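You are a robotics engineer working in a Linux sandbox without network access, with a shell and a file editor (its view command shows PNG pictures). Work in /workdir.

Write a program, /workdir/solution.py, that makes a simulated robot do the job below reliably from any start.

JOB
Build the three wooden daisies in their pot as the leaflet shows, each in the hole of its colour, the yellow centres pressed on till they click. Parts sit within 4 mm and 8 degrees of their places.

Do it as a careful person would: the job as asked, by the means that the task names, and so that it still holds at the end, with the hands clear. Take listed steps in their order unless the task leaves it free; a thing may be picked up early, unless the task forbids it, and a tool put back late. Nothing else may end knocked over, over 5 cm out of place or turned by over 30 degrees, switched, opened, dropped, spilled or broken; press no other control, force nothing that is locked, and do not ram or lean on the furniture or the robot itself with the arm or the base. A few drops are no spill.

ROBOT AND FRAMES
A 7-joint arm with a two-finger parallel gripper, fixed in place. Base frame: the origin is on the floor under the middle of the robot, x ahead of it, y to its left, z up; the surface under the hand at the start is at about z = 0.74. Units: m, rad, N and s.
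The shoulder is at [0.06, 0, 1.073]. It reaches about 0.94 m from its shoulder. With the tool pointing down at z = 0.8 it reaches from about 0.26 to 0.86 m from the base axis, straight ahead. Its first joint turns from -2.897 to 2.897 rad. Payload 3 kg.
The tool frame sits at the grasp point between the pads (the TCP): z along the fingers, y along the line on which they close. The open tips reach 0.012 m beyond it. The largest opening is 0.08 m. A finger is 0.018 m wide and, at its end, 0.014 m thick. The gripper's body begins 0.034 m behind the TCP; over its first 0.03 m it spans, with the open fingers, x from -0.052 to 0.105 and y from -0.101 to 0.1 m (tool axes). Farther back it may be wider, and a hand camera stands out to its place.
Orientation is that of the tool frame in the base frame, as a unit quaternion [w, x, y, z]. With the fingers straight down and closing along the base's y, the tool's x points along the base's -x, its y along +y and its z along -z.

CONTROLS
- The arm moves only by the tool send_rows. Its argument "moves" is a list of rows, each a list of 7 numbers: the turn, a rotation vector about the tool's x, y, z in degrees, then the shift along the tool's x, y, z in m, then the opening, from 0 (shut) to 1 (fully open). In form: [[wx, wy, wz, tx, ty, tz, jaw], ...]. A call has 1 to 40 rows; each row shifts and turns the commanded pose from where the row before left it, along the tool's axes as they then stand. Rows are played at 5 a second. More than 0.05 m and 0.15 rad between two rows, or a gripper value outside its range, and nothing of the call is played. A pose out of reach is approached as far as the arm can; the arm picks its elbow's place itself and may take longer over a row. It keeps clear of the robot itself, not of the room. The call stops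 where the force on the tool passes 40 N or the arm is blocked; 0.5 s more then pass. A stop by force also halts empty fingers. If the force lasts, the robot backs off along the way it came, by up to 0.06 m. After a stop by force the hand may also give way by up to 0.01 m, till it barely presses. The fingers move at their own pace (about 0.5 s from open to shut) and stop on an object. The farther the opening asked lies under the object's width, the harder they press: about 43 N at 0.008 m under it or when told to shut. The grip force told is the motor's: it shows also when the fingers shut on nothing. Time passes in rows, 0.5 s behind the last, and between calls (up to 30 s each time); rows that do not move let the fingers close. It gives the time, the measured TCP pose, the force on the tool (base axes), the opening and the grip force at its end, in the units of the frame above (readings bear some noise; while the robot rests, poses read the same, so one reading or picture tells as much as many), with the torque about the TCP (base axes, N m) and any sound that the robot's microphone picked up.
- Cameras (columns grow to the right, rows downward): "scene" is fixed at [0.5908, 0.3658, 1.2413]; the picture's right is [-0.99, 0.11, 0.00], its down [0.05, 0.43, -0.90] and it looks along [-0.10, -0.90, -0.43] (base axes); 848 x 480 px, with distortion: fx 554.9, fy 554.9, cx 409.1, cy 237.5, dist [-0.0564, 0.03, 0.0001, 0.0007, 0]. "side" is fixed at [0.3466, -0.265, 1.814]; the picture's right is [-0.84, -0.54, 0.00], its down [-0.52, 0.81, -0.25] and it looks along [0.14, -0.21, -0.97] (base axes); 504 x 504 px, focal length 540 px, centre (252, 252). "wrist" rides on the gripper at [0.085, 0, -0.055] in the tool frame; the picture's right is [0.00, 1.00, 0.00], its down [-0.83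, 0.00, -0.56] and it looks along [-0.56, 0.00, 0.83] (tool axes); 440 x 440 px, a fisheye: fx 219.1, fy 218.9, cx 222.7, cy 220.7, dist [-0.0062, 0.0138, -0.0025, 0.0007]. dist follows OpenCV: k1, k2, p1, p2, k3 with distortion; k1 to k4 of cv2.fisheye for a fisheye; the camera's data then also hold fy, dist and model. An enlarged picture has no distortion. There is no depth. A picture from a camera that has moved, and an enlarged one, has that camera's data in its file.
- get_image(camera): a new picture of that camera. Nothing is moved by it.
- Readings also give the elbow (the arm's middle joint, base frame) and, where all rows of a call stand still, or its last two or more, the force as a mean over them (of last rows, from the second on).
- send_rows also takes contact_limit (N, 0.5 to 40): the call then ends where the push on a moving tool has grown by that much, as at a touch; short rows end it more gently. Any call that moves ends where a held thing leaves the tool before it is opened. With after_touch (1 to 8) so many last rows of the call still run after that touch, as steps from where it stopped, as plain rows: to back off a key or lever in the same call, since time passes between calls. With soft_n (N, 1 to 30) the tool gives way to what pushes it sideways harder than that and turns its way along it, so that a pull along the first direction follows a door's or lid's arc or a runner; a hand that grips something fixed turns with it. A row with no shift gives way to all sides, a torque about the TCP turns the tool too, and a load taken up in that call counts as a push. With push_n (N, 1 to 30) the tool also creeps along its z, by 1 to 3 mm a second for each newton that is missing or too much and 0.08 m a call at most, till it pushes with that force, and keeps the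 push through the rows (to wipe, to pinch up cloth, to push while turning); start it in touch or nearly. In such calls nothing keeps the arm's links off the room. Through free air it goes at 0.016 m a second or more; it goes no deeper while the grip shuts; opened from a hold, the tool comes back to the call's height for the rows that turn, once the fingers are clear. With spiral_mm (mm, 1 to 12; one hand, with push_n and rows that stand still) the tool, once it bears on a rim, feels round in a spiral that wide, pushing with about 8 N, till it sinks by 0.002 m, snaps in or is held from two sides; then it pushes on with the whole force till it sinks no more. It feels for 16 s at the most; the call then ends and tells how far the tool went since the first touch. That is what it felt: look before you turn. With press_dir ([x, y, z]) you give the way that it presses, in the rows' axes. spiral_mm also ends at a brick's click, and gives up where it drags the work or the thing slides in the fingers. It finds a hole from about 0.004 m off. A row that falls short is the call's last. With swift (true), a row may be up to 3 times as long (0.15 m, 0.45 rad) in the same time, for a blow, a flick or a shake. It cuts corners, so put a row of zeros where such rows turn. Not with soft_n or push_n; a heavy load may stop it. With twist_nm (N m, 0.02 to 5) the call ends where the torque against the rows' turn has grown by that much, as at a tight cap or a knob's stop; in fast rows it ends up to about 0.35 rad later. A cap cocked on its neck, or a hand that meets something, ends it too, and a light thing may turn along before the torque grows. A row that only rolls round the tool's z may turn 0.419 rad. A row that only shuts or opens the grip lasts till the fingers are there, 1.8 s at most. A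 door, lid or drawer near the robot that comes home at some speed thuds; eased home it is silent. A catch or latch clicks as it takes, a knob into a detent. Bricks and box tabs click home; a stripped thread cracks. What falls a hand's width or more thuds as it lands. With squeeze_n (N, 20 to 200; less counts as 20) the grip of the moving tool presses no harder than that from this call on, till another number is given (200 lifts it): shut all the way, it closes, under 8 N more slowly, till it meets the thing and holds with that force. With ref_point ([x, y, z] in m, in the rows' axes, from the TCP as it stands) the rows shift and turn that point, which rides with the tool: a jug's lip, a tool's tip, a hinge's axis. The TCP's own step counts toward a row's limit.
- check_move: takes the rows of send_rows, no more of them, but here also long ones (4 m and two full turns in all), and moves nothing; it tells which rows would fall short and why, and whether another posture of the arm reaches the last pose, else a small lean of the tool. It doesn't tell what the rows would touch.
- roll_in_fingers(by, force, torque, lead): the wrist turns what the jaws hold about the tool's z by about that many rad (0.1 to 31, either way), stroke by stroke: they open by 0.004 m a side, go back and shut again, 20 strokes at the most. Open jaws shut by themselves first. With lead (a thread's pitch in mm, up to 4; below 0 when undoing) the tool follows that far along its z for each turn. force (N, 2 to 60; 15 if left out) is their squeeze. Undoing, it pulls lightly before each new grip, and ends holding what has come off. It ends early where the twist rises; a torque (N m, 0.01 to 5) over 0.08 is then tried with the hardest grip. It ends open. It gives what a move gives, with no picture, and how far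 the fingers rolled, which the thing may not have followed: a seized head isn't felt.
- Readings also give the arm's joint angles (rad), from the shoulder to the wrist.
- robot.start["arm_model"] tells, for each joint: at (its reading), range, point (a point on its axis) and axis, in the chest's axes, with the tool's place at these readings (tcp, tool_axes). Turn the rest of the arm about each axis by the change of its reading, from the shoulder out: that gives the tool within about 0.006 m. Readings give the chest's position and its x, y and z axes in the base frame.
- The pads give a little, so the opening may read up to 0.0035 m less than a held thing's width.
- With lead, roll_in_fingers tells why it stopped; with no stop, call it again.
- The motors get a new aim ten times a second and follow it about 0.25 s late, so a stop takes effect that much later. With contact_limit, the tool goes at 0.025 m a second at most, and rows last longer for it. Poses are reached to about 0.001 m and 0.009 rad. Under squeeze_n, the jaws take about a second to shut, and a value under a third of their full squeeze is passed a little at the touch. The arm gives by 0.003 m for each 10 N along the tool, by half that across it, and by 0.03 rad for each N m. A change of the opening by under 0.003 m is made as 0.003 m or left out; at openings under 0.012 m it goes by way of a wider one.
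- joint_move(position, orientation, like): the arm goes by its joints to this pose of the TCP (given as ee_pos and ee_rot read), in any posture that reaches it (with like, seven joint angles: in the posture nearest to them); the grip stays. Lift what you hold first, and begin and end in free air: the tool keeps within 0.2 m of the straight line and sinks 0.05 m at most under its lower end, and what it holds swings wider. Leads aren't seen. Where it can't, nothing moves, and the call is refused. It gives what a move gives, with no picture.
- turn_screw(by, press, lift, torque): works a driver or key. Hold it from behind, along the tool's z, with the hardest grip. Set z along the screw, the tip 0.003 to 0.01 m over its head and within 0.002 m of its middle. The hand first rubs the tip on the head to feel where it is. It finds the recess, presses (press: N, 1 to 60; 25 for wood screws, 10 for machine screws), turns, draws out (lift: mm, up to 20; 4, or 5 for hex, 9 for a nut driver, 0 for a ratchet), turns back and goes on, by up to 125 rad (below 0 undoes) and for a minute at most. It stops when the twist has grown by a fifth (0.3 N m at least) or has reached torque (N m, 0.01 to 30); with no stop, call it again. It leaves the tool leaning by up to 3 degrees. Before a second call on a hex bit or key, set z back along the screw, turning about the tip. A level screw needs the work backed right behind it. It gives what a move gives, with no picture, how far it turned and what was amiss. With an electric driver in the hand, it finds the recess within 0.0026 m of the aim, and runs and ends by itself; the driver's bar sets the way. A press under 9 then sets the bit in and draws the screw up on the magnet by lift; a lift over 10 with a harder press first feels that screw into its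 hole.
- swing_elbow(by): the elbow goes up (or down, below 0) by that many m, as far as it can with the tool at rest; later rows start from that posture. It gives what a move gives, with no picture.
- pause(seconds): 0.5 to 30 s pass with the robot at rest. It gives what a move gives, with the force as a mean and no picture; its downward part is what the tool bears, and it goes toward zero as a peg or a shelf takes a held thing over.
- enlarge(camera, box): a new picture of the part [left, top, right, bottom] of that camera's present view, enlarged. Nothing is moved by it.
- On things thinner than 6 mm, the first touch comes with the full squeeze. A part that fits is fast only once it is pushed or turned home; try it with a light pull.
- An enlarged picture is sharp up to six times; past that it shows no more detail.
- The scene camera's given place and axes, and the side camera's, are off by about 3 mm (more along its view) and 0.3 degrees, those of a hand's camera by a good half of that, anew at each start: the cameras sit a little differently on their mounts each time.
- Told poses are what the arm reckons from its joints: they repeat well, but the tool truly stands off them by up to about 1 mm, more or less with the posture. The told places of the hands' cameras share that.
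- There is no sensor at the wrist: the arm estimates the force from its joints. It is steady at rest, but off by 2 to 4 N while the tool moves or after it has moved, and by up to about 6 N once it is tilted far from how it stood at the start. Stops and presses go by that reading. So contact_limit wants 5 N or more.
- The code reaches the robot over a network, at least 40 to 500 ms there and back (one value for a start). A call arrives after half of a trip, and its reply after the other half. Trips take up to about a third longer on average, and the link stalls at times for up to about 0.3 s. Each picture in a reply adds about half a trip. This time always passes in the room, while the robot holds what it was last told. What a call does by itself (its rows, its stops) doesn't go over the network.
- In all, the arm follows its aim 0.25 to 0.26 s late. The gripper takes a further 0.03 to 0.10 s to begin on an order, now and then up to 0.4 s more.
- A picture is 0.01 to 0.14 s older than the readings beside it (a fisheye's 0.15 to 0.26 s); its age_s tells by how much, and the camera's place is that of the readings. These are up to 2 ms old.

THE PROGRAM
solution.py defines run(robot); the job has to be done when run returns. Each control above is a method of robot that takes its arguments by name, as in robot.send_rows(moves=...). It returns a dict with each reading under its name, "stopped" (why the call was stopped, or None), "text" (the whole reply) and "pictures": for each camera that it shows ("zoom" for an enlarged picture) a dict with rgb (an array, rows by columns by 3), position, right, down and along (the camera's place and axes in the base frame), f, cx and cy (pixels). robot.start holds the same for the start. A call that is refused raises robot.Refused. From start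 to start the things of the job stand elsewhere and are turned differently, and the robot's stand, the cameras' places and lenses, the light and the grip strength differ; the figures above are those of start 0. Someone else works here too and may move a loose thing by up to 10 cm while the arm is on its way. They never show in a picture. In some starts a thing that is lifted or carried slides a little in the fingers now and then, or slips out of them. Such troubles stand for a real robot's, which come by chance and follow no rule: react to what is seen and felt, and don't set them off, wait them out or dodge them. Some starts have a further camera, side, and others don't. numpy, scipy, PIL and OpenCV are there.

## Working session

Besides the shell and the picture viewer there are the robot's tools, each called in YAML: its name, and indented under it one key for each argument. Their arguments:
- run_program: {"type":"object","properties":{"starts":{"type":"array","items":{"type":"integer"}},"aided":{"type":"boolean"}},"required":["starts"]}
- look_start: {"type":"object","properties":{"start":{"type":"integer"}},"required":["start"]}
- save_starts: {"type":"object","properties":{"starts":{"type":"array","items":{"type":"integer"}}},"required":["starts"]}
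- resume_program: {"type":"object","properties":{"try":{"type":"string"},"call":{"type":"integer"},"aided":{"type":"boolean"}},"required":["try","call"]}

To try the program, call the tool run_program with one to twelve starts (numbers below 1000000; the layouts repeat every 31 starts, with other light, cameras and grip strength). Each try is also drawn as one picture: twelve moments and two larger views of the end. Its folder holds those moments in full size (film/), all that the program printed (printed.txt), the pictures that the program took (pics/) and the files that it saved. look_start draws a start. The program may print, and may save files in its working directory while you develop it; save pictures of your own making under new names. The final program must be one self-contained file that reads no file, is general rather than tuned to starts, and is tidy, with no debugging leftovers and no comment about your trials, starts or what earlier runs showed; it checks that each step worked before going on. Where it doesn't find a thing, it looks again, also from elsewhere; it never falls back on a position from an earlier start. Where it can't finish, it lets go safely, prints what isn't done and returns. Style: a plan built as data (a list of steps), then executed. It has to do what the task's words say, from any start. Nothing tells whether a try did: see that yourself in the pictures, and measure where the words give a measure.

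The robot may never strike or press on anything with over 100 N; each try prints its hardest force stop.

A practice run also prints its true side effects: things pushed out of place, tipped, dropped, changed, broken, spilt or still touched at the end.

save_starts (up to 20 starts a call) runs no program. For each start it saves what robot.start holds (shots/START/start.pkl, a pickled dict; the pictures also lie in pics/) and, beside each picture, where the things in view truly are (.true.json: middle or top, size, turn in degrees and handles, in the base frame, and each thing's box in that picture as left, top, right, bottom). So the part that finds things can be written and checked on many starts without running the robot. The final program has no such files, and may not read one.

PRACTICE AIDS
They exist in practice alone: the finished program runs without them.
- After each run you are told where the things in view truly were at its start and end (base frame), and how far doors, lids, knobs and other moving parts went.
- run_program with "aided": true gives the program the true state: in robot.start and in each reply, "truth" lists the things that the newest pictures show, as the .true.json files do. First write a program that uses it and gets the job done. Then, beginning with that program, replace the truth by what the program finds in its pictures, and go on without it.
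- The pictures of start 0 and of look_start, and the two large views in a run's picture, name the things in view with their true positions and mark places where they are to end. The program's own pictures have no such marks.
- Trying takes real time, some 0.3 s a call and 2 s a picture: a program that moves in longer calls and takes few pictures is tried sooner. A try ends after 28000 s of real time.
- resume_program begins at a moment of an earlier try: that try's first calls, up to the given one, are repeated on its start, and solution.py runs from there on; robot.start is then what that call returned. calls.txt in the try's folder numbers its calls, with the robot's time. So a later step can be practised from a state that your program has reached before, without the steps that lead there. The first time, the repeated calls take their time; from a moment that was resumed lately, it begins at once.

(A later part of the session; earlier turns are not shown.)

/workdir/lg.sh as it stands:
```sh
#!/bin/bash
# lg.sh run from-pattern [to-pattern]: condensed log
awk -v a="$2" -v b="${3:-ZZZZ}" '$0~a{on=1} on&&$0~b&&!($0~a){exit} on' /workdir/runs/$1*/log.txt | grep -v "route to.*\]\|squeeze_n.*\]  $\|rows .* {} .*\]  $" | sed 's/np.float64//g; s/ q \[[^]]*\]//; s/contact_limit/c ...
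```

run_program:
  starts: [3,8,9,12,13,14]
  aided: true

```text
start 3: the program ran to its end; ended at 374 s after 256 calls; force stops 0; side effects: none; picture: runs/019_start3/film.png
truly, at the start (base frame, m): short stem middle [0.75, 0.27, 0.804], turned -90.0 degrees; leaf sleeve middle [0.705, 0.273, 0.762], turned -57.0 degrees; large blue bloom middle [0.767, 0.106, 0.756], turned -146.0 degrees; medium stem middle [0.75, 0.34, 0.818], turned -90.0 degrees; leaf sleeve middle [0.625, 0.324, 0.762], turned -101.0 degrees; large pink bloom middle [0.69, -0.186, 0.756], turned -83.0 degrees; small white bloom middle [0.635, -0.04, 0.759], turned -90.0 degrees; long stem middle [0.75, 0.41, 0.833], turned -90.0 degrees; leaf sleeve middle [0.64, 0.459, 0.762], turned 16.0 degrees; large white bloom middle [0.682, -0.299, 0.752], turned -4.0 degrees; small pink bloom middle [0.635, -0.125, 0.759], turned -90.0 degrees; daisy centre middle [0.509, 0.083, 0.756], turned -128.0 degrees; daisy centre middle [0.53, 0.355, 0.756], turned 31.0 degrees; daisy centre middle [0.372, 0.303, 0.747], turned -115.0 degrees; daisy pot middle [0.63, 0.12, 0.777], turned -90.0 degrees; daisy work board middle [0.65, 0.12, 0.756], turned -90.0 degrees
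truly, at the end (base frame, m): short stem middle [0.609, 0.084, 0.832], turned -75.0 degrees; leaf sleeve middle [0.703, 0.272, 0.762], turned -57.0 degrees; large blue bloom middle [0.523, -0.023, 0.756], turned -144.0 degrees; medium stem middle [0.675, 0.334, 0.753], turned -141.0 degrees; leaf sleeve middle [0.623, 0.323, 0.762], turned -100.0 degrees; large pink bloom middle [0.69, -0.187, 0.756], turned -83.0 degrees; small white bloom middle [0.634, -0.041, 0.759], turned -90.0 degrees; long stem middle [0.748, 0.41, 0.833], turned -90.0 degrees; leaf sleeve middle [0.638, 0.458, 0.762], turned 16.0 degrees; large white bloom middle [0.682, -0.301, 0.748], turned -5.0 degrees; small pink bloom middle [0.634, -0.126, 0.759], turned -90.0 degrees; daisy centre middle [0.508, 0.082, 0.756], turned -127.0 degrees; daisy centre middle [0.528, 0.354, 0.756], turned 31.0 degrees; daisy centre middle [0.372, 0.303, 0.747], turned -115.0 degrees; daisy pot middle [0.629, 0.119, 0.777], turned -90.0 degrees; daisy work board middle [0.649, 0.119, 0.756], turned -90.0 degrees
SABOTAGE drop blue stem [0.6  0.14 0.89]
mount the blue stem of the blue daisy: the arm stopped on its way: the held thing left the tool
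mount the blue stem of the blue daisy: the blue stem has slid in the fingers
SABOTAGE drop pink stem [0.72 0.28 0.9 ]
mount the pink stem of the pink daisy: the arm stopped on its way: the held thing left the tool
mount the pink stem of the pink daisy: no pink stem can be reached
mount the pink stem of the pink daisy: no pink stem can be reached
mount the pink stem of the pink daisy: no pink stem can be reached
mount the pink stem of the pink daisy: the pink stem is not where it was
mount the pink stem of the pink daisy: the fingers touched something over the pink stem
mount the pink stem of the pink daisy: the fingers touched something over the pink stem
mount the pink stem of the pink daisy: no pink stem can be reached
Not done: mount the pink stem of the pink daisy; mount the white stem of the white daisy; mount the leaf sleeve of the blue daisy; align the leaf sleeve of the blue daisy; mount the leaf sleeve of the pink daisy; align the leaf sleeve of the pink daisy; mount the leaf sleeve of the white daisy; align the leaf sleeve of the white daisy; mount the large blue bloom of the blue daisy; mount the large pink bloom of the pink daisy; mount the large white bloom of the white daisy; mount the small white bloom of the pink daisy; mount the small pink bloom of the white daisy; mount the yellow centre of the blue daisy; press the yellow centre of the blue daisy; mount the yellow centre of the pink daisy; press the yellow centre of the pink daisy; mount the yellow centre of the white daisy; press the yellow centre of the white daisy; inspect; withdraw

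start 8: the program ran to its end; ended at 341 s after 261 calls; force stops 8, the hardest at 60 N; side effects: dai stem medium is still touched; picture: runs/019_start8/film.png
truly, at the start (base frame, m): short stem middle [0.75, 0.07, 0.804], turned -90.0 degrees; leaf sleeve middle [0.766, -0.007, 0.762], turned -60.0 degrees; large blue bloom middle [0.73, -0.225, 0.756], turned -90.0 degrees; medium stem middle [0.75, 0.14, 0.818], turned -90.0 degrees; leaf sleeve middle [0.649, 0.039, 0.762], turned 55.0 degrees; large pink bloom middle [0.715, -0.436, 0.756], turned 138.0 degrees; small white bloom middle [0.635, -0.24, 0.759], turned -90.0 degrees; long stem middle [0.75, 0.21, 0.833], turned -90.0 degrees; leaf sleeve middle [0.694, 0.22, 0.762], turned 80.0 degrees; large white bloom middle [0.826, -0.362, 0.754], turned 117.0 degrees; small pink bloom middle [0.635, -0.325, 0.759], turned -90.0 degrees; daisy centre middle [0.54, 0.07, 0.756], turned -90.0 degrees; daisy centre middle [0.388, 0.154, 0.747], turned 136.0 degrees; daisy centre middle [0.562, 0.202, 0.756], turned -88.0 degrees; daisy pot middle [0.63, -0.08, 0.777], turned -90.0 degrees; daisy work board middle [0.65, -0.08, 0.756], turned -90.0 degrees
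truly, at the end (base frame, m): short stem middle [0.61, -0.115, 0.832], turned -120.0 degrees; leaf sleeve middle [0.766, -0.007, 0.762], turned -60.0 degrees; large blue bloom middle [0.73, -0.225, 0.756], turned -90.0 degrees; medium stem middle [0.567, -0.07, 1.042], turned 126.0 degrees; leaf sleeve middle [0.596, 0.0, 0.757], turned 50.0 degrees; large pink bloom middle [0.715, -0.436, 0.756], turned 138.0 degrees; small white bloom middle [0.635, -0.24, 0.759], turned -90.0 degrees; long stem middle [0.67, -0.08, 0.861], turned -120.0 degrees; leaf sleeve middle [0.61, -0.115, 0.818], turned 90.0 degrees; large white bloom middle [0.827, -0.362, 0.753], turned 117.0 degrees; small pink bloom middle [0.635, -0.325, 0.759], turned -90.0 degrees; daisy centre middle [0.54, 0.07, 0.756], turned -90.0 degrees; daisy centre middle [0.388, 0.154, 0.747], turned 136.0 degrees; daisy centre middle [0.562, 0.202, 0.756], turned -88.0 degrees; daisy pot middle [0.63, -0.08, 0.777], turned -90.0 degrees; daisy work board middle [0.65, -0.08, 0.756], turned -90.0 degrees
 thing left the tool
mount the blue stem of the blue daisy: the blue stem has slid in the fingers
SABOTAGE spin -31
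align the leaf sleeve of the pink daisy: the arm stopped on its way: stopped in row 15: the force on the tool passed its limit at 40 N (the readings are from after the stop); the commanded pose is now the measured one
align the leaf sleeve of the pink daisy: the arm stopped on its way: stopped in row 7: the force on the tool passed its limit at 45 N (the readings are from after the stop); the commanded pose is now the measured one
align the leaf sleeve of the pink daisy: the arm stopped on its way: stopped in row 3: the force on the tool passed its limit at 40 N (the readings are from after the stop); the commanded pose is now the measured one
align the leaf sleeve of the pink daisy: the arm stopped on its way: stopped in row 4: the force on the tool passed its limit at 44 N (the readings are from after the stop); the commanded pose is now the measured one
align the leaf sleeve of the pink daisy: the arm stopped on its way: stopped in row 3: the force on the tool passed its limit at 40 N (the readings are from after the stop); the commanded pose is now the measured one
align the leaf sleeve of the pink daisy: the arm stopped on its way: stopped in row 3: the force on the tool passed its limit at 44 N (the readings are from after the stop); the commanded pose is now the measured one
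align the leaf sleeve of the pink daisy: the arm stopped on its way: stopped in row 3: the force on the tool passed its limit at 40 N (the readings are from after the stop); the commanded pose is now the measured one
align the leaf sleeve of the pink daisy: the arm stopped on its way: stopped in row 4: the force on the tool passed its limit at 60 N (the readings are from after the stop); the commanded pose is now the measured one
Not done: align the leaf sleeve of the pink daisy; mount the leaf sleeve of the white daisy; align the leaf sleeve of the white daisy; mount the large blue bloom of the blue daisy; mount the large pink bloom of the pink daisy; mount the large white bloom of the white daisy; mount the small white bloom of the pink daisy; mount the small pink bloom of the white daisy; mount the yellow centre of the blue daisy; press the yellow centre of the blue daisy; mount the yellow centre of the pink daisy; press the yellow centre of the pink daisy; mount the yellow centre of the white daisy; press the yellow centre of the white daisy; inspect; withdraw

start 9: the program ran to its end; ended at 402 s after 301 calls; force stops 3, the hardest at 45 N; side effects: none; picture: runs/019_start9/film.png
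truly, at the start (base frame, m): short stem middle [0.75, 0.07, 0.804], turned -90.0 degrees; leaf sleeve middle [0.784, 0.032, 0.762], turned -91.0 degrees; large blue bloom middle [0.779, -0.139, 0.756], turned -154.0 degrees; medium stem middle [0.75, 0.14, 0.818], turned -90.0 degrees; leaf sleeve middle [0.666, -0.201, 0.762], turned 2.0 degrees; large pink bloom middle [0.742, -0.481, 0.756], turned 23.0 degrees; small white bloom middle [0.635, -0.24, 0.759], turned -90.0 degrees; long stem middle [0.75, 0.21, 0.833], turned -90.0 degrees; leaf sleeve middle [0.661, 0.187, 0.762], turned 167.0 degrees; large white bloom middle [0.749, -0.347, 0.756], turned 26.0 degrees; small pink bloom middle [0.635, -0.325, 0.759], turned -90.0 degrees; daisy centre middle [0.54, 0.07, 0.756], turned -90.0 degrees; daisy centre middle [0.471, 0.158, 0.747], turned -59.0 degrees; daisy centre middle [0.556, 0.307, 0.756], turned 69.0 degrees; daisy pot middle [0.63, -0.08, 0.777], turned -90.0 degrees; daisy work board middle [0.65, -0.08, 0.756], turned -90.0 degrees
truly, at the end (base frame, m): short stem middle [0.526, -0.143, 0.753], turned -90.0 degrees; leaf sleeve middle [0.609, -0.044, 0.818], turned 150.0 degrees; large blue bloom middle [0.523, -0.219, 0.756], turned -144.0 degrees; medium stem middle [0.61, -0.045, 0.846], turned -90.0 degrees; leaf sleeve middle [0.67, -0.079, 0.818], turned -149.0 degrees; large pink bloom middle [0.742, -0.481, 0.756], turned 23.0 degrees; small white bloom middle [0.635, -0.24, 0.759], turned -90.0 degrees; long stem middle [0.67, -0.079, 0.861], turned -120.0 degrees; leaf sleeve middle [0.61, -0.089, 0.813], turned 136.0 degrees; large white bloom middle [0.749, -0.347, 0.756], turned 26.0 degrees; small pink bloom middle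 [0.635, -0.325, 0.759], turned -90.0 degrees; daisy centre middle [0.54, 0.07, 0.756], turned -90.0 degrees; daisy centre middle [0.471, 0.158, 0.747], turned -59.0 degrees; daisy centre middle [0.556, 0.307, 0.756], turned 69.0 degrees; daisy pot middle [0.63, -0.08, 0.777], turned -90.0 degrees; daisy work board middle [0.65, -0.08, 0.756], turned -90.0 degrees
SABOTAGE drop pink stem [0.67 0.07 0.88]
mount the pink stem of the pink daisy: the arm stopped on its way: the held thing left the tool
mount the pink stem of the pink daisy: the pink stem has slid in the fingers
SABOTAGE spin 9
align the leaf sleeve of the blue daisy: the arm stopped on its way: stopped in row 25: the force on the tool passed its limit at 45 N (the readings are from after the stop); the commanded pose is now the measured one
align the leaf sleeve of the blue daisy: the arm stopped on its way: stopped in row 3: the force on the tool passed its limit at 40 N (the readings are from after the stop); the commanded pose is now the measured one
align the leaf sleeve of the blue daisy: the arm stopped on its way: stopped in row 4: the force on the tool passed its limit at 44 N (the readings are from after the stop); the commanded pose is now the measured one
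The leaf sleeve of the blue daisy may not point as the leaflet shows.
The three daisies are built.

start 12: the program ran to its end; ended at 316 s after 199 calls; force stops 0; side effects: none; picture: runs/019_start12/film.png
truly, at the start (base frame, m): short stem middle [0.8, 0.17, 0.804], turned -90.0 degrees; leaf sleeve middle [0.726, 0.194, 0.762], turned -2.0 degrees; large blue bloom middle [0.821, -0.095, 0.756], turned 81.0 degrees; medium stem middle [0.8, 0.24, 0.818], turned -90.0 degrees; leaf sleeve middle [0.78, 0.117, 0.762], turned -69.0 degrees; large pink bloom middle [0.794, -0.379, 0.756], turned 156.0 degrees; small white bloom middle [0.685, -0.14, 0.759], turned -90.0 degrees; long stem middle [0.8, 0.31, 0.833], turned -90.0 degrees; leaf sleeve middle [0.674, 0.374, 0.762], turned -155.0 degrees; large white bloom middle [0.776, -0.259, 0.756], turned -27.0 degrees; small pink bloom middle [0.685, -0.225, 0.759], turned -90.0 degrees; daisy centre middle [0.59, 0.17, 0.756], turned -90.0 degrees; daisy centre middle [0.428, 0.295, 0.747], turned -20.0 degrees; daisy centre middle [0.615, 0.387, 0.756], turned 79.0 degrees; daisy pot middle [0.68, 0.02, 0.777], turned -90.0 degrees; daisy work board middle [0.7, 0.02, 0.756], turned -90.0 degrees
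truly, at the end (base frame, m): short stem middle [0.66, -0.015, 0.832], turned -92.0 degrees; leaf sleeve middle [0.726, 0.194, 0.762], turned -2.0 degrees; large blue bloom middle [0.821, -0.095, 0.756], turned 81.0 degrees; medium stem middle [0.66, 0.056, 0.846], turned -106.0 degrees; leaf sleeve middle [0.784, 0.118, 0.762], turned -69.0 degrees; large pink bloom middle [0.794, -0.379, 0.756], turned 156.0 degrees; small white bloom middle [0.685, -0.14, 0.759], turned -90.0 degrees; long stem middle [0.779, 0.082, 0.753], turned 11.0 degrees; leaf sleeve middle [0.674, 0.374, 0.762], turned -155.0 degrees; large white bloom middle [0.776, -0.259, 0.756], turned -27.0 degrees; small pink bloom middle [0.685, -0.225, 0.759], turned -90.0 degrees; daisy centre middle [0.59, 0.17, 0.756], turned -90.0 degrees; daisy centre middle [0.428, 0.295, 0.747], turned -20.0 degrees; daisy centre middle [0.615, 0.387, 0.756], turned 79.0 degrees; daisy pot middle [0.68, 0.02, 0.777], turned -90.0 degrees; daisy work board middle [0.7, 0.02, 0.756], turned -90.0 degrees
SABOTAGE drop blue stem [0.78 0.15 0.86]
mount the blue stem of the blue daisy: the arm stopped on its way: the held thing left the tool
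mount the blue stem of the blue daisy: the blue stem has slid in the fingers
SABOTAGE drop pink stem [0.75 0.14 0.88]
mount the pink stem of the pink daisy: the arm stopped on its way: the held thing left the tool
mount the pink stem of the pink daisy: the pink stem has slid in the fingers
SABOTAGE drop white stem [0.72 0.13 0.93]
mount the white stem of the white daisy: the arm stopped on its way: the held thing left the tool
mount the white stem of the white daisy: no white stem can be reached
mount the white stem of the white daisy: no white stem can be reached
mount the white stem of the white daisy: no white stem can be reached
mount the white stem of the white daisy: no white stem can be reached
mount the white stem of the white daisy: no white stem can be reached
mount the white stem of the white daisy: no white stem can be reached
mount the white stem of the white daisy: no white stem can be reached
Not done: mount the white stem of the white daisy; mount the leaf sleeve of the blue daisy; align the leaf sleeve of the blue daisy; mount the leaf sleeve of the pink daisy; align the leaf sleeve of the pink daisy; mount the leaf sleeve of the white daisy; align the leaf sleeve of the white daisy; mount the large blue bloom of the blue daisy; mount the large pink bloom of the pink daisy; mount the large white bloom of the white daisy; mount the small white bloom of the pink daisy; mount the small pink bloom of the white daisy; mount the yellow centre of the blue daisy; press the yellow centre of the blue daisy; mount the yellow centre of the pink daisy; press the yellow centre of the pink daisy; mount the yellow centre of the white daisy; press the yellow centre of the white daisy; inspect; withdraw

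start 13: the program ran to its end; ended at 454 s after 281 calls; force stops 8, the hardest at 45 N; side effects: dai stem long is still touched; picture: runs/019_start13/film.png
truly, at the start (base frame, m): short stem middle [0.75, 0.22, 0.804], turned -90.0 degrees; leaf sleeve middle [0.786, -0.056, 0.762], turned 91.0 degrees; large blue bloom middle [0.711, -0.052, 0.756], turned 29.0 degrees; medium stem middle [0.75, 0.29, 0.818], turned -90.0 degrees; leaf sleeve middle [0.761, 0.174, 0.762], turned 25.0 degrees; large pink bloom middle [0.612, -0.252, 0.756], turned 94.0 degrees; small white bloom middle [0.635, -0.09, 0.759], turned -90.0 degrees; long stem middle [0.75, 0.36, 0.833], turned -90.0 degrees; leaf sleeve middle [0.655, 0.304, 0.762], turned -19.0 degrees; large white bloom middle [0.709, -0.312, 0.756], turned 78.0 degrees; small pink bloom middle [0.635, -0.175, 0.759], turned -90.0 degrees; daisy centre middle [0.54, 0.22, 0.756], turned -90.0 degrees; daisy centre middle [0.503, 0.305, 0.756], turned 50.0 degrees; daisy centre middle [0.347, 0.308, 0.747], turned -46.0 degrees; daisy pot middle [0.63, 0.07, 0.777], turned -90.0 degrees; daisy work board middle [0.65, 0.07, 0.756], turned -90.0 degrees
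truly, at the end (base frame, m): short stem middle [0.61, 0.035, 0.832], turned -131.0 degrees; leaf sleeve middle [0.711, 0.055, 0.762], turned -101.0 degrees; large blue bloom middle [0.711, -0.052, 0.756], turned 29.0 degrees; medium stem middle [0.611, 0.105, 0.846], turned -105.0 degrees; leaf sleeve middle [0.611, 0.105, 0.818], turned -30.0 degrees; large pink bloom middle [0.612, -0.252, 0.756], turned 94.0 degrees; small white bloom middle [0.635, -0.09, 0.759], turned -90.0 degrees; long stem middle [0.58, 0.063, 1.029], turned -94.0 degrees; leaf sleeve middle [0.61, 0.036, 0.818], turned -91.0 degrees; large white bloom middle [0.709, -0.312, 0.756], turned 78.0 degrees; small pink bloom middle [0.635, -0.175, 0.759], turned -90.0 degrees; daisy centre middle [0.54, 0.22, 0.756], turned -90.0 degrees; daisy centre middle [0.503, 0.305, 0.756], turned 50.0 degrees; daisy centre middle [0.347, 0.308, 0.747], turned -46.0 degrees; daisy pot middle [0.63, 0.07, 0.777], turned -90.0 degrees; daisy work board middle [0.65, 0.07, 0.756], turned -90.0 degrees
blue stem has slid in the fingers
SABOTAGE drop white stem [0.74 0.28 0.91]
mount the white stem of the white daisy: the arm stopped on its way: the held thing left the tool
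SABOTAGE spin -7
align the leaf sleeve of the white daisy: the arm stopped on its way: stopped in row 14: the force on the tool passed its limit at 40 N (the readings are from after the stop); the commanded pose is now the measured one
align the leaf sleeve of the white daisy: the arm stopped on its way: stopped in row 4: the force on the tool passed its limit at 40 N (the readings are from after the stop); the commanded pose is now the measured one
align the leaf sleeve of the white daisy: the arm stopped on its way: stopped in row 3: the force on the tool passed its limit at 40 N (the readings are from after the stop); the commanded pose is now the measured one
align the leaf sleeve of the white daisy: the arm stopped on its way: stopped in row 3: the force on the tool passed its limit at 40 N (the readings are from after the stop); the commanded pose is now the measured one
align the leaf sleeve of the white daisy: the arm stopped on its way: stopped in row 3: the force on the tool passed its limit at 40 N (the readings are from after the stop); the commanded pose is now the measured one
align the leaf sleeve of the white daisy: the arm stopped on its way: stopped in row 3: the force on the tool passed its limit at 40 N (the readings are from after the stop); the commanded pose is now the measured one
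align the leaf sleeve of the white daisy: the arm stopped on its way: stopped in row 3: the force on the tool passed its limit at 40 N (the readings are from after the stop); the commanded pose is now the measured one
align the leaf sleeve of the white daisy: the arm stopped on its way: stopped in row 4: the force on the tool passed its limit at 45 N (the readings are from after the stop); the commanded pose is now the measured one
Not done: align the leaf sleeve of the white daisy; mount the large blue bloom of the blue daisy; mount the large pink bloom of the pink daisy; mount the large white bloom of the white daisy; mount the small white bloom of the pink daisy; mount the small pink bloom of the white daisy; mount the yellow centre of the blue daisy; press the yellow centre of the blue daisy; mount the yellow centre of the pink daisy; press the yellow centre of the pink daisy; mount the yellow centre of the white daisy; press the yellow centre of the white daisy; inspect; withdraw

start 14: the program ran to its end; ended at 139 s after 118 calls; force stops 0; side effects: none; picture: runs/019_start14/film.png
truly, at the start (base frame, m): short stem middle [0.75, 0.22, 0.804], turned -90.0 degrees; leaf sleeve middle [0.767, 0.063, 0.762], turned -34.0 degrees; large blue bloom middle [0.756, -0.054, 0.756], turned -50.0 degrees; medium stem middle [0.75, 0.29, 0.818], turned -90.0 degrees; leaf sleeve middle [0.655, 0.279, 0.762], turned 178.0 degrees; large pink bloom middle [0.817, -0.199, 0.756], turned -12.0 degrees; small white bloom middle [0.635, -0.09, 0.759], turned -90.0 degrees; long stem middle [0.75, 0.36, 0.833], turned -90.0 degrees; leaf sleeve middle [0.812, 0.408, 0.762], turned -147.0 degrees; large white bloom middle [0.625, -0.301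, 0.756], turned 126.0 degrees; small pink bloom middle [0.635, -0.175, 0.759], turned -90.0 degrees; daisy centre middle [0.5, -0.04, 0.756], turned 158.0 degrees; daisy centre middle [0.498, 0.309, 0.756], turned 87.0 degrees; daisy centre middle [0.551, 0.365, 0.756], turned 115.0 degrees; daisy pot middle [0.63, 0.07, 0.777], turned -90.0 degrees; daisy work board middle [0.65, 0.07, 0.756], turned -90.0 degrees
truly, at the end (base frame, m): short stem middle [0.74, 0.142, 0.753], turned 178.0 degrees; leaf sleeve middle [0.767, 0.063, 0.762], turned -34.0 degrees; large blue bloom middle [0.756, -0.054, 0.756], turned -50.0 degrees; medium stem middle [0.75, 0.29, 0.818], turned -90.0 degrees; leaf sleeve middle [0.655, 0.279, 0.762], turned 178.0 degrees; large pink bloom middle [0.817, -0.199, 0.756], turned -12.0 degrees; small white bloom middle [0.635, -0.09, 0.759], turned -90.0 degrees; long stem middle [0.75, 0.36, 0.833], turned -90.0 degrees; leaf sleeve middle [0.812, 0.408, 0.762], turned -147.0 degrees; large white bloom middle [0.625, -0.301, 0.756], turned 126.0 degrees; small pink bloom middle [0.635, -0.175, 0.759], turned -90.0 degrees; daisy centre middle [0.5, -0.04, 0.756], turned 158.0 degrees; daisy centre middle [0.498, 0.309, 0.756], turned 87.0 degrees; daisy centre middle [0.551, 0.365, 0.756], turned 115.0 degrees; daisy pot middle [0.63, 0.07, 0.777], turned -90.0 degrees; daisy work board middle [0.65, 0.07, 0.756], turned -90.0 degrees
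SABOTAGE drop blue stem [0.74 0.2  0.86]
mount the blue stem of the blue daisy: the arm stopped on its way: the held thing left the tool
mount the blue stem of the blue daisy: no blue stem can be reached
mount the blue stem of the blue daisy: no blue stem can be reached
mount the blue stem of the blue daisy: no blue stem can be reached
mount the blue stem of the blue daisy: no blue stem can be reached
mount the blue stem of the blue daisy: no blue stem can be reached
mount the blue stem of the blue daisy: no blue stem can be reached
mount the blue stem of the blue daisy: no blue stem can be reached
Not done: mount the blue stem of the blue daisy; mount the pink stem of the pink daisy; mount the white stem of the white daisy; mount the leaf sleeve of the blue daisy; align the leaf sleeve of the blue daisy; mount the leaf sleeve of the pink daisy; align the leaf sleeve of the pink daisy; mount the leaf sleeve of the white daisy; align the leaf sleeve of the white daisy; mount the large blue bloom of the blue daisy; mount the large pink bloom of the pink daisy; mount the large white bloom of the white daisy; mount the small white bloom of the pink daisy; mount the small pink bloom of the white daisy; mount the yellow centre of the blue daisy; press the yellow centre of the blue daisy; mount the yellow centre of the pink daisy; press the yellow centre of the pink daisy; mount the yellow centre of the white daisy; press the yellow centre of the white daisy; inspect; withdraw
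```

```bash
cd /workdir && grep -A12 "STEP align the leaf sleeve of the pink" runs/019_start8/log.txt | cut -c1-250; grep -A8 "STEP align the leaf sleeve of the blue" runs/019_start9/log.txt | cut -c1-250;  grep -A8 "STEP align the leaf sleeve of the white" runs/019_start13/log.txt | cut -c1-250; ls runs/019_start8/film
```

```text
[  380 c222] === STEP align the leaf sleeve of the pink daisy
[  383 c223]     rows 1 {'squeeze_n': 36} -> [610.2 -44.8 912.2] F [0.0, -0.9, -1.1] open 0.004 23.9 q [-0.25  0.2   0.18  2.33 -0.81  0.47 -1.62]  
[  384 c223]   route to [620.4  -6.6 857.8] head 104 tilt -15 roll -0 [4, 10, 10] [945, 940] 0.1s
[  384 c223]   route to [620.4  -6.6 857.8] head 104 tilt -15 roll -0 [4, 10, 10] [945, 940] 0.1s
[  400 c224]     rows 14 {} -> [620.8  -7.6 864.2] F [-1.5, -4.3, 19.0] open 0.005 23.7 q [-0.17  0.36  0.19  2.19 -0.59  0.62 -1.32]  
[  405 c225]     rows 4 {} -> [621.1  -7.6 864.1] F [-1.3, -3.4, 17.8] open 0.005 24.0 q [-0.17  0.36  0.19  2.19 -0.58  0.62 -1.32]  
[  408 c226]     rows 10 {'contact_limit': 6} -> [620.   -6.8 861.2] F [-0.9, -0.4, 1.1] open 0.005 24.3 q [-0.17  0.36  0.19  2.19 -0.59  0.61 -1.32] stopped in row 3: the force on the tool changed by as much as was asked; the commanded pose now lie
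[  412 c227]     rows 6 {} -> [620.   -6.3 890.7] F [-1.4, -0.5, -0.2] open 0.005 23.7 q [-0.18  0.3   0.21  2.2  -0.54  0.66 -1.36]  
[  412 c227]   route to [611.9 -44.7 930.9] head -5 tilt -15 roll 0 [0, 41, 2] [892, 897, 921, 936, 942, 945, 942] 0.1s
[  417 c228]     rows 18 {} -> [611.5 -44.9 930.4] F [-0.2, 0.2, -0.1] open 0.005 24.0 q [-0.13  0.33  0.05  1.97 -0.02  1.11  0.01]  
[  418 c229]   fit#72 measure_leaves leaf sleeve n=1 score 0.00 [610.2 -45.4 805. ] lean 0.0 spin 78.1 moved [-0.04 -0.1  -0.02] [  0.02  -0.01 139.44] err [ 0.15 -0.37  0.03] (true yaw 119.0 tilt 0)
[  420 c230]     rows 1 {'squeeze_n': 36} -> [611.5 -44.9 930.4] F [-0.1, 0.2, -0.4] open 0.005 24.0 q [-0.13  0.33  0.05  1.97 -0.02  1.11  0.01]  
[  421 c230]   route to [640.7 -21.9 857.8] head 78 tilt -15 roll 0 [2, 31, 3] [945, 945, 941, 941, 924, 874] 0.2s
[  342 c186] === STEP align the leaf sleeve of the blue daisy
[  344 c187]     rows 1 {'squeeze_n': 36} -> [ 608.7 -113.7  882.6] F [0.0, 0.5, -0.4] open 0.0038 44.6 q [-0.6   0.34  0.39  2.19 -0.19  0.64 -1.65]  
[  345 c187]   route to [ 638.4 -139.7  857.2] head -81 tilt -15 roll -0 [5, 64, 0] [917, 917, 924, 924, 924, 924, 927, 926, 924, 921, 881] 0.5s
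[  346 c187]   route to [ 638.4 -139.7  857.2] head -81 tilt -15 roll -0 [5, 64, 0] [917, 917, 924, 924, 924, 924, 927, 926, 924, 921, 881] 0.5s
[  370 c188]     rows 27 {} -> [ 642.4 -147.6  912.9] F [-0.6, -1.5, 4.1] open 0.0048 44.2 q [-0.35  0.42  0.06  1.89  0.2   0.98  0.84] stopped in row 25: the force on the tool passed its limit at 45 N (the readings are from after the stop); the com
[  370 c188] PRINT align the leaf sleeve of the blue daisy: the arm stopped on its way: stopped in row 25: the force on the tool passed its limit at 45 N (the readings are from after the stop); the commanded pose is now the measured one
[  373 c189]     rows 4 {} -> [ 641.2 -146.7  942.6] F [-0.7, 0.5, -0.9] open 0.0048 43.5 q [-0.35  0.37  0.06  1.89  0.2   1.03  0.84]  
[  374 c190]     rows 1 {'squeeze_n': 36} -> [ 641.2 -146.7  942.4] F [-0.4, 0.5, -1.2] open 0.0048 44.1 q [-0.35  0.37  0.06  1.89  0.2   1.03  0.84]  
[  375 c190]   route to [ 638.4 -139.7  857.2] head -81 tilt -15 roll -0 [0, 9, 0] [933, 876] 0.1s
[  537 c256] === STEP align the leaf sleeve of the white daisy
[  541 c257]     rows 1 {'squeeze_n': 36} -> [671.1  69.2 941.1] F [1.2, 1.1, -1.6] open 0.0035 43.7 q [-0.02  0.67  0.11  1.4   0.1   1.58  0.33]  
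[  542 c257]   route to [705.7  56.6 857.8] head 21 tilt -15 roll 0 [5, 15, 12] [976, 973, 969] 0.2s
[  542 c257]   route to [705.7  56.6 857.8] head 21 tilt -15 roll 0 [5, 15, 12] [976, 973, 969] 0.2s
[  554 c258]     rows 15 {} -> [708.7  58.1 894.6] F [0.1, -0.5, -1.0] open 0.0046 44.3 q [-0.01  0.65  0.14  1.55 -0.17  1.19 -0.17] stopped in row 14: the force on the tool passed its limit at 40 N (the readings are from after the stop); the comman
[  554 c258] PRINT align the leaf sleeve of the white daisy: the arm stopped on its way: stopped in row 14: the force on the tool passed its limit at 40 N (the readings are from after the stop); the commanded pose is now the measured one
[  556 c259]     rows 4 {} -> [708.3  58.1 925.6] F [0.3, -0.2, -2.6] open 0.0046 44.0 q [-0.01  0.61  0.15  1.54 -0.16  1.25 -0.18]  
[  556 c260]     rows 1 {'squeeze_n': 36} -> [708.2  58.  925.2] F [0.6, 0.0, -2.7] open 0.0046 44.0 q [-0.01  0.61  0.15  1.54 -0.16  1.25 -0.18]  
[  557 c260]   route to [705.7  56.6 857.8] head 21 tilt -15 roll 0 [0, 7, 0] [915, 857] 0.0s
00_0s.png
01_16s.png
02_52s.png
03_69s.png
04_87s.png
05_113s.png
06_137s.png
07_175s.png
08_208s.png
09_245s.png
10_305s.png
11_341s.png
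```

View /workdir/runs/019_start8/film.png

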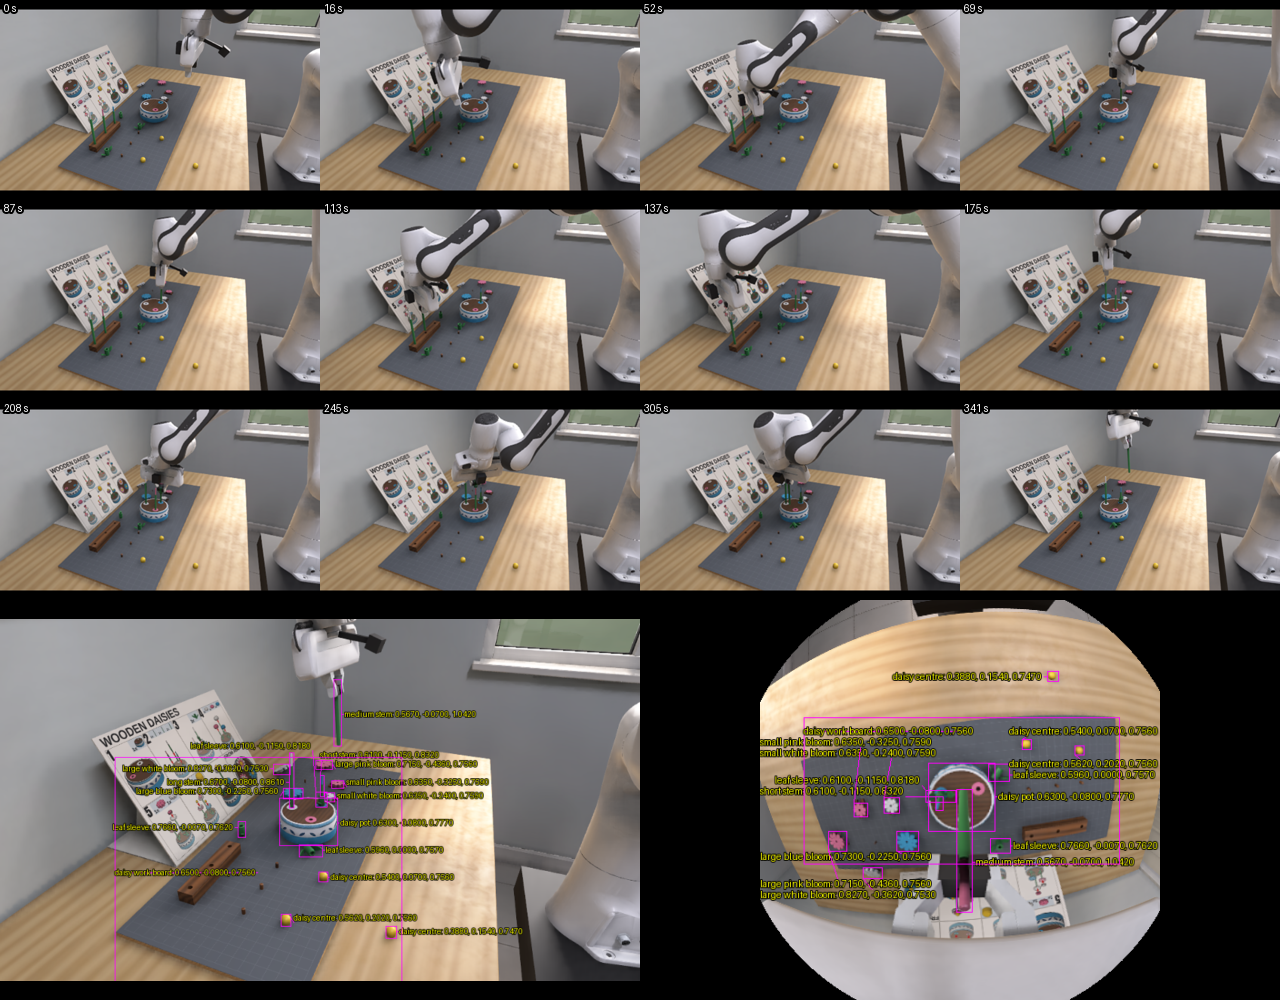

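```bash
cd /workdir && W=190 ./lg.sh 019_start14 "SABOTAGE drop" | head -30; echo; W=190 ./lg.sh 019_start12 "SABOTAGE drop white" | head -16; echo;  W=190 ./lg.sh 019_start3 "SABOTAGE drop pink" | grep -v "identify white\|pic#" | head -60
```

```text
[ 97 c62] SABOTAGE drop blue stem at 2/25 [741.6 203. 857.4]
[ 102 c65] PRINT mount the blue stem of the blue daisy: the arm stopped on its way: the held thing left the tool
[ 112 c73] fit#41 refit blue stem n=2 score 0.63 [741.5 193. 752.4] lean 91.0 spin -87.7 moved [ 0.03 -0.04 -0.09] [-0.01 0.05 0.2 ] err [ 0.2 0.01 -1.48] (yaw 178.0 tilt 90)
[ 112 c73] fit#42 refit blue stem n=2 score 0.62 [741. 193.2 754.5] lean 91.6 spin -87.7 moved [ 0.07 -0.08 0.44] [-0.14 0.64 -0.15] err [-0.15 0.2 0.08] (yaw 178.0 tilt 90)
[ 112 c73] identify green 2 at [-84.44 89.46 8. ] area 783 len 78 -> blue stem 0.9s
[ 112 c73] ident#43
[ 112 c73] choices blue stem [-72.05 91.16 4.36] 0 [] 0.1s
[ 112 c73] PRINT mount the blue stem of the blue daisy: no blue stem can be reached
[ 121 c80] fit#44 refit blue stem n=2 score 0.63 [742. 193.6 750.5] lean 89.9 spin -91.6 moved [ 0.03 0.01 -0.07] [ 0. -0. 0.11] err [ 0.44 0.64 -2.34] (yaw 178.0 tilt 90)
[ 121 c80] fit#45 refit blue stem n=2 score 0.61 [740.9 193.5 754.7] lean 92.1 spin -90.8 moved [-0.61 0.89 1.95] [-0.64 2.22 0.07] err [-0.15 0.55 -0.2 ] (yaw 178.0 tilt 90)
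[ 121 c80] identify green 2 at [-84.6 89.6 8. ] area 770 len 80 -> blue stem 0.8s
[ 121 c80] ident#46
[ 121 c80] choices blue stem [-72.4 91.16 4.08] 0 [] 0.1s
[ 121 c80] PRINT mount the blue stem of the blue daisy: no blue stem can be reached
[ 130 c87] fit#47 refit blue stem n=2 score 0.64 [742.1 193.7 750.3] lean 89.6 spin -92.5 moved [ 0.02 -0. -0.06] [-0. 0.01 -0.06] err [ 0.48 0.77 -2.37] (yaw 178.0 tilt 90)
[ 130 c87] fit#48 refit blue stem n=2 score 0.61 [740.9 193.7 754.8] lean 92.0 spin -91.8 moved [-0.45 0.07 2.06] [-0.72 2.36 -0.01] err [-0.17 0.7 0. ] (yaw 178.0 tilt 90)
[ 130 c87] identify green 2 at [-83.7 89.66 8. ] area 790 len 78 -> blue stem 0.8s
[ 130 c87] ident#49
[ 130 c87] choices blue stem [-72.55 91.14 4.28] 0 [] 0.1s
[ 130 c87] PRINT mount the blue stem of the blue daisy: no blue stem can be reached
[ 139 c94] fit#50 refit blue stem n=2 score 0.63 [742.2 193.5 750.1] lean 89.7 spin -91.4 moved [ 0.03 0. -0.08] [-0. 0.02 0.02] err [ 0.55 0.5 -2.66] (yaw 178.0 tilt 90)
[ 139 c94] fit#51 refit blue stem n=2 score 0.61 [740.8 193.4 754.9] lean 92.3 spin -90.6 moved [-0.49 0.07 2.23] [-0.73 2.56 0.07] err [-0.17 0.42 -0.06] (yaw 178.0 tilt 90)
[ 139 c94] identify green 2 at [-83.62 89.2 8. ] area 776 len 78 -> blue stem 0.9s
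[ 139 c94] ident#52
[ 140 c94] choices blue stem [-72.27 91.15 4.22] 0 [] 0.1s
[ 140 c94] PRINT mount the blue stem of the blue daisy: no blue stem can be reached
[ 150 c101] fit#53 refit blue stem n=2 score 0.64 [742.3 193.6 750.1] lean 89.6 spin -92.8 moved [ 0.02 0.02 -0.02] [-0.01 0.03 -0.15] err [ 0.69 0.66 -2.57] (yaw 178.0 tilt 90)
[ 150 c101] fit#54 refit blue stem n=2 score 0.62 [740.9 193.5 755. ] lean 92.2 spin -92.1 moved [-0.5 0.06 2.26] [-0.8 2.57 -0.07] err [-0.02 0.58 -0.01] (yaw 178.0 tilt 90)
[ 150 c101] identify green 2 at [-83.77 89.74 8. ] area 792 len 78 -> blue stem 1.0s
[ 150 c101] ident#55

[ 255 c137] SABOTAGE drop white stem at 20/29 [718.3 133.3 930.4]
[ 260 c140] PRINT mount the white stem of the white daisy: the arm stopped on its way: the held thing left the tool
[ 274 c149] fit#56 refit white stem n=1 score 0.68 [764.1 159.5 752.5] lean 90.9 spin -77.5 moved [ 0.17 -0.02 -0.36] [ 0.04 -0.09 -0.18] err [ 0.21 -1.06 -1.68] (yaw 11.0 tilt 90)
[ 274 c149] fit#57 refit white stem n=1 score 0.68 [762.5 159.6 755.6] lean 91.6 spin -77.3 moved [-0.61 0.85 0.95] [-0.31 0.7 -0.14] err [-0.87 -0.84 0.39] (yaw 11.0 tilt 90)
[ 274 c149] identify green 1 at [-48.23 79.83 8. ] area 785 len 74 -> white stem 6.1s
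[ 274 c149] ident#58
[ 274 c149] choices white stem [-62.24 79.53 4.74] 0 [] 0.1s
[ 274 c149] PRINT mount the white stem of the white daisy: no white stem can be reached
[ 298 c158] fit#59 refit white stem n=2 score 0.66 [765.2 159.5 749.9] lean 90.4 spin -80.3 moved [ 0.19 -0.02 -0.6 ] [ 0.04 -0.14 -0.28] err [ 0.84 -1.12 -3.68] (yaw 11.0 tilt 90)
[ 298 c158] fit#60 refit white stem n=2 score 0.64 [763.6 159.8 755.1] lean 91.6 spin -79.7 moved [-0.61 0.76 1.6 ] [-0.35 1.18 0.19] err [-0.26 -0.77 -0.06] (yaw 11.0 tilt 90)
[ 298 c158] identify green 2 at [-49.97 80.27 8. ] area 711 len 78 -> white stem 12.2s
[ 298 c158] ident#61
[ 298 c158] choices white stem [-62.32 80.13 4.28] 0 [] 0.1s
[ 298 c158] PRINT mount the white stem of the white daisy: no white stem can be reached
[ 322 c165] fit#62 refit white stem n=2 score 0.65 [764.8 159.8 750.8] lean 90.6 spin -82.0 moved [ 0.16 -0.01 -0.56] [ 0.04 -0.13 0.89] err [ 0.57 -0.81 -2.94] (yaw 11.0 tilt 90)
[ 322 c165] fit#63 refit white stem n=2 score 0.64 [763.6 160.1 755.2] lean 91.5 spin -81.1 moved [-0.5 0.67 1.29] [-0.3 0.95 0.63] err [-0.34 -0.48 0.08] (yaw 11.0 tilt 90)

[ 194 c118] SABOTAGE drop pink stem at 7/24 [721.3 278.7 896.4]
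[ 200 c121] PRINT mount the pink stem of the pink daisy: the arm stopped on its way: the held thing left the tool
[ 210 c129] identify green 1 at [-177.13 85.9 8. ] area 484 len 51 -> None 1.7s
[ 210 c129] ident#54
[ 215 c129] fit#56 refit pink stem n=1 score 0.30 [707.4 282.3 783.1] lean 94.7 spin -17.9 moved [-0.41 0.11 1.38] [-0.01 0.98 0.13] err [ 47.7 -16.5 -36.27] (yaw -94.0 tilt 1)
[ 215 c129] identify green 1 at [-152.84 95.85 8. ] area 472 len 53 -> None 5.3s
[ 215 c129] ident#57
[ 245 c144] fit#59 refit pink stem n=1 score 0.39 [705.1 261.3 807. ] lean 111.8 spin 46.6 moved [-0.41 -0.44 -0.51] [ 0.01 -0.52 -0.04] err [ 25.38 27.31 -31.22] (yaw -94.0 tilt 1)
[ 245 c144] identify green 1 at [-194.32 105.59 8. ] area 698 len 87 -> pink stem 7.1s
[ 245 c144] ident#60
[ 246 c144] identify green 1 at [-143.94 111.74 8. ] area 691 len 86 -> None 1.4s
[ 246 c144] ident#61
[ 247 c144] choices pink stem [-187.69 98.46 34. ] 0 [] 0.6s
[ 247 c144] PRINT mount the pink stem of the pink daisy: no pink stem can be reached
[ 259 c150] identify green 1 at [-147.39 87.14 8. ] area 479 len 50 -> None 1.6s
[ 259 c150] ident#63
[ 261 c150] identify green 1 at [-169.22 77.63 8. ] area 320 len 31 -> None 1.6s
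[ 261 c150] ident#65
[ 286 c165] fit#67 refit pink stem n=1 score 0.39 [705.1 261.2 806.9] lean 111.8 spin 46.6 moved [-0.37 -0.42 -0.4 ] [ 0. -0.45 -0.05] err [ 25.38 27.33 -31.21] (yaw -94.0 tilt 1)
[ 286 c165] identify green 1 at [-194.34 105.7 8. ] area 702 len 88 -> pink stem 5.7s
[ 286 c165] ident#68
[ 287 c165] identify green 1 at [-143.69 111.39 8. ] area 666 len 83 -> None 1.4s
[ 287 c165] ident#69
[ 288 c165] choices pink stem [-187.71 98.46 34.01] 0 [] 0.4s
[ 288 c165] PRINT mount the pink stem of the pink daisy: no pink stem can be reached
[ 299 c171] identify green 1 at [-146.83 87.18 8. ] area 482 len 50 -> None 1.7s
[ 299 c171] ident#71
[ 301 c171] identify green 1 at [-169.83 77.51 8. ] area 328 len 33 -> None 1.9s
[ 301 c171] ident#73
[ 326 c186] fit#75 refit pink stem n=1 score 0.37 [697.7 285.9 809.9] lean 116.4 spin -20.9 moved [ 0.23 -0.09 -0.03] [-0.01 0.1 0.01] err [ 30.94 -13.22 -32.99] (yaw -94.0 tilt 1)
[ 326 c186] identify green 1 at [-143.84 111.65 8. ] area 702 len 84 -> pink stem 7.1s
[ 326 c186] ident#76
[ 327 c186] identify green 1 at [-193.97 105.38 8. ] area 680 len 87 -> None 1.3s
[ 327 c186] ident#77
[ 328 c186] choices pink stem [-147.16 103.98 32.23] 0 [] 1.1s
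[ 328 c186] PRINT mount the pink stem of the pink daisy: no pink stem can be reached
[ 344 c193] fit#79 refit pink stem n=1 score 0.35 [720.1 272.4 760.3] lean 97.7 spin 78.7 moved [ 0.02 0.09 -0.27] [-0.01 0.09 0.01] err [ 10.56 57.79 -62.45] (yaw -94.0 tilt 1)
[ 344 c193] identify green 1 at [-180.14 77.42 8. ] area 565 len 54 -> None 5.1s
[ 344 c193] ident#80
[ 346 c193] identify pink 1 at [-147.6 117.81 8. ] area 315 len 31 -> None 2.1s
[ 346 c193] ident#82
[ 347 c193] identify green 1 at [-156.36 85.5 8. ] area 313 len 33 -> None 1.5s
[ 347 c193] ident#84
[ 376 c211] fit#86 refit pink stem n=1 score 0.36 [690.8 288.1 825.7] lean 116.6 spin -19.9 moved [ 0.9 -0.38 -2.25] [-0.08 -3.61 0.11] err [ 24.03 -10.92 -17.35] (yaw -94.0 tilt 1)
[ 376 c211] identify green 1 at [-143.48 111.54 8. ] area 693 len 82 -> None 5.3s
[ 376 c211] ident#87
[ 381 c211] fit#89 refit pink stem n=1 score 0.37 [696. 252.5 739.7] lean 50.2 spin 35.8 moved [-0.45 -0.61 0.8 ] [-0.15 0.29 -0.08] err [ 9.57 10.64 -32.76] (yaw -94.0 tilt 1)
[ 381 c211] identify green 1 at [-195.32 106.22 8. ] area 688 len 88 -> pink stem 5.0s
[ 381 c211] ident#90
[ 382 c211] choices pink stem [-171.03 82.63 32.46] 8 [(1.7, 38, 0), (1.8, -38, 0), (2.1, 45, 0), (2.3, 38, 0)] 1.4s
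[ 393 c215] fit#91 refit pink stem n=1 score 0.04 [694. 255.9 740.2] lean 50.3 spin 45.7 moved [-2.01 3.39 0.54] [ 0.6 0.1 -0.22] err [ 53.1 -42.39 28.7 ] (yaw -141.0 tilt 90)
[ 393 c215] PRINT mount the pink stem of the pink daisy: the pink stem is not where it was
[ 400 c222] fit#92 refit pink stem n=2 score 0.64 [716.6 283.3 752.8] lean 90.8 spin 125.3 moved [-0. 0.07 -0.12] [-0.01 -0.01 0.66] err [-0.42 -0.21 -1.02] (yaw -141.0 tilt 90)
[ 400 c222] fit#93 refit pink stem n=2 score 0.64 [716.4 283.1 754.5] lean 91.3 spin 125.3 moved [ 0.16 -0.4 0.47] [0.09 0.51 0.1 ] err [-0.51 -0.41 0.12] (yaw -141.0 tilt 90)
[ 400 c222] identify green 2 at [-204.47 35.35 8. ] area 914 len 98 -> pink stem 0.5s
[ 400 c222] ident#94
[ 400 c222] choices pink stem [-216.04 27.59 4.33] 2 [(9.2, 60, 0), (17.7, 60, 1)] 0.3s
[ 405 c226] fit#95 refit pink stem n=1 score 0.65 [717. 283.4 753.3] lean 91.0 spin 129.2 moved [ 0.63 0.32 -1.26] [-0.27 -0.3 -0. ] err [-0.12 -0.27 -0.81] (yaw -141.0 tilt 90)
[ 412 c228] rows 6 {'cl': 6} -> [656.7 358.6 769.1] F [0.3, 2.4, -1.6] open 0.0136 0.0 stopped in row 6: the force on the tool changed by as much as was asked; the commanded pose now lies on
[ 412 c228] PRINT mount the pink stem of the pink daisy: the fingers touched something over the pink stem
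```

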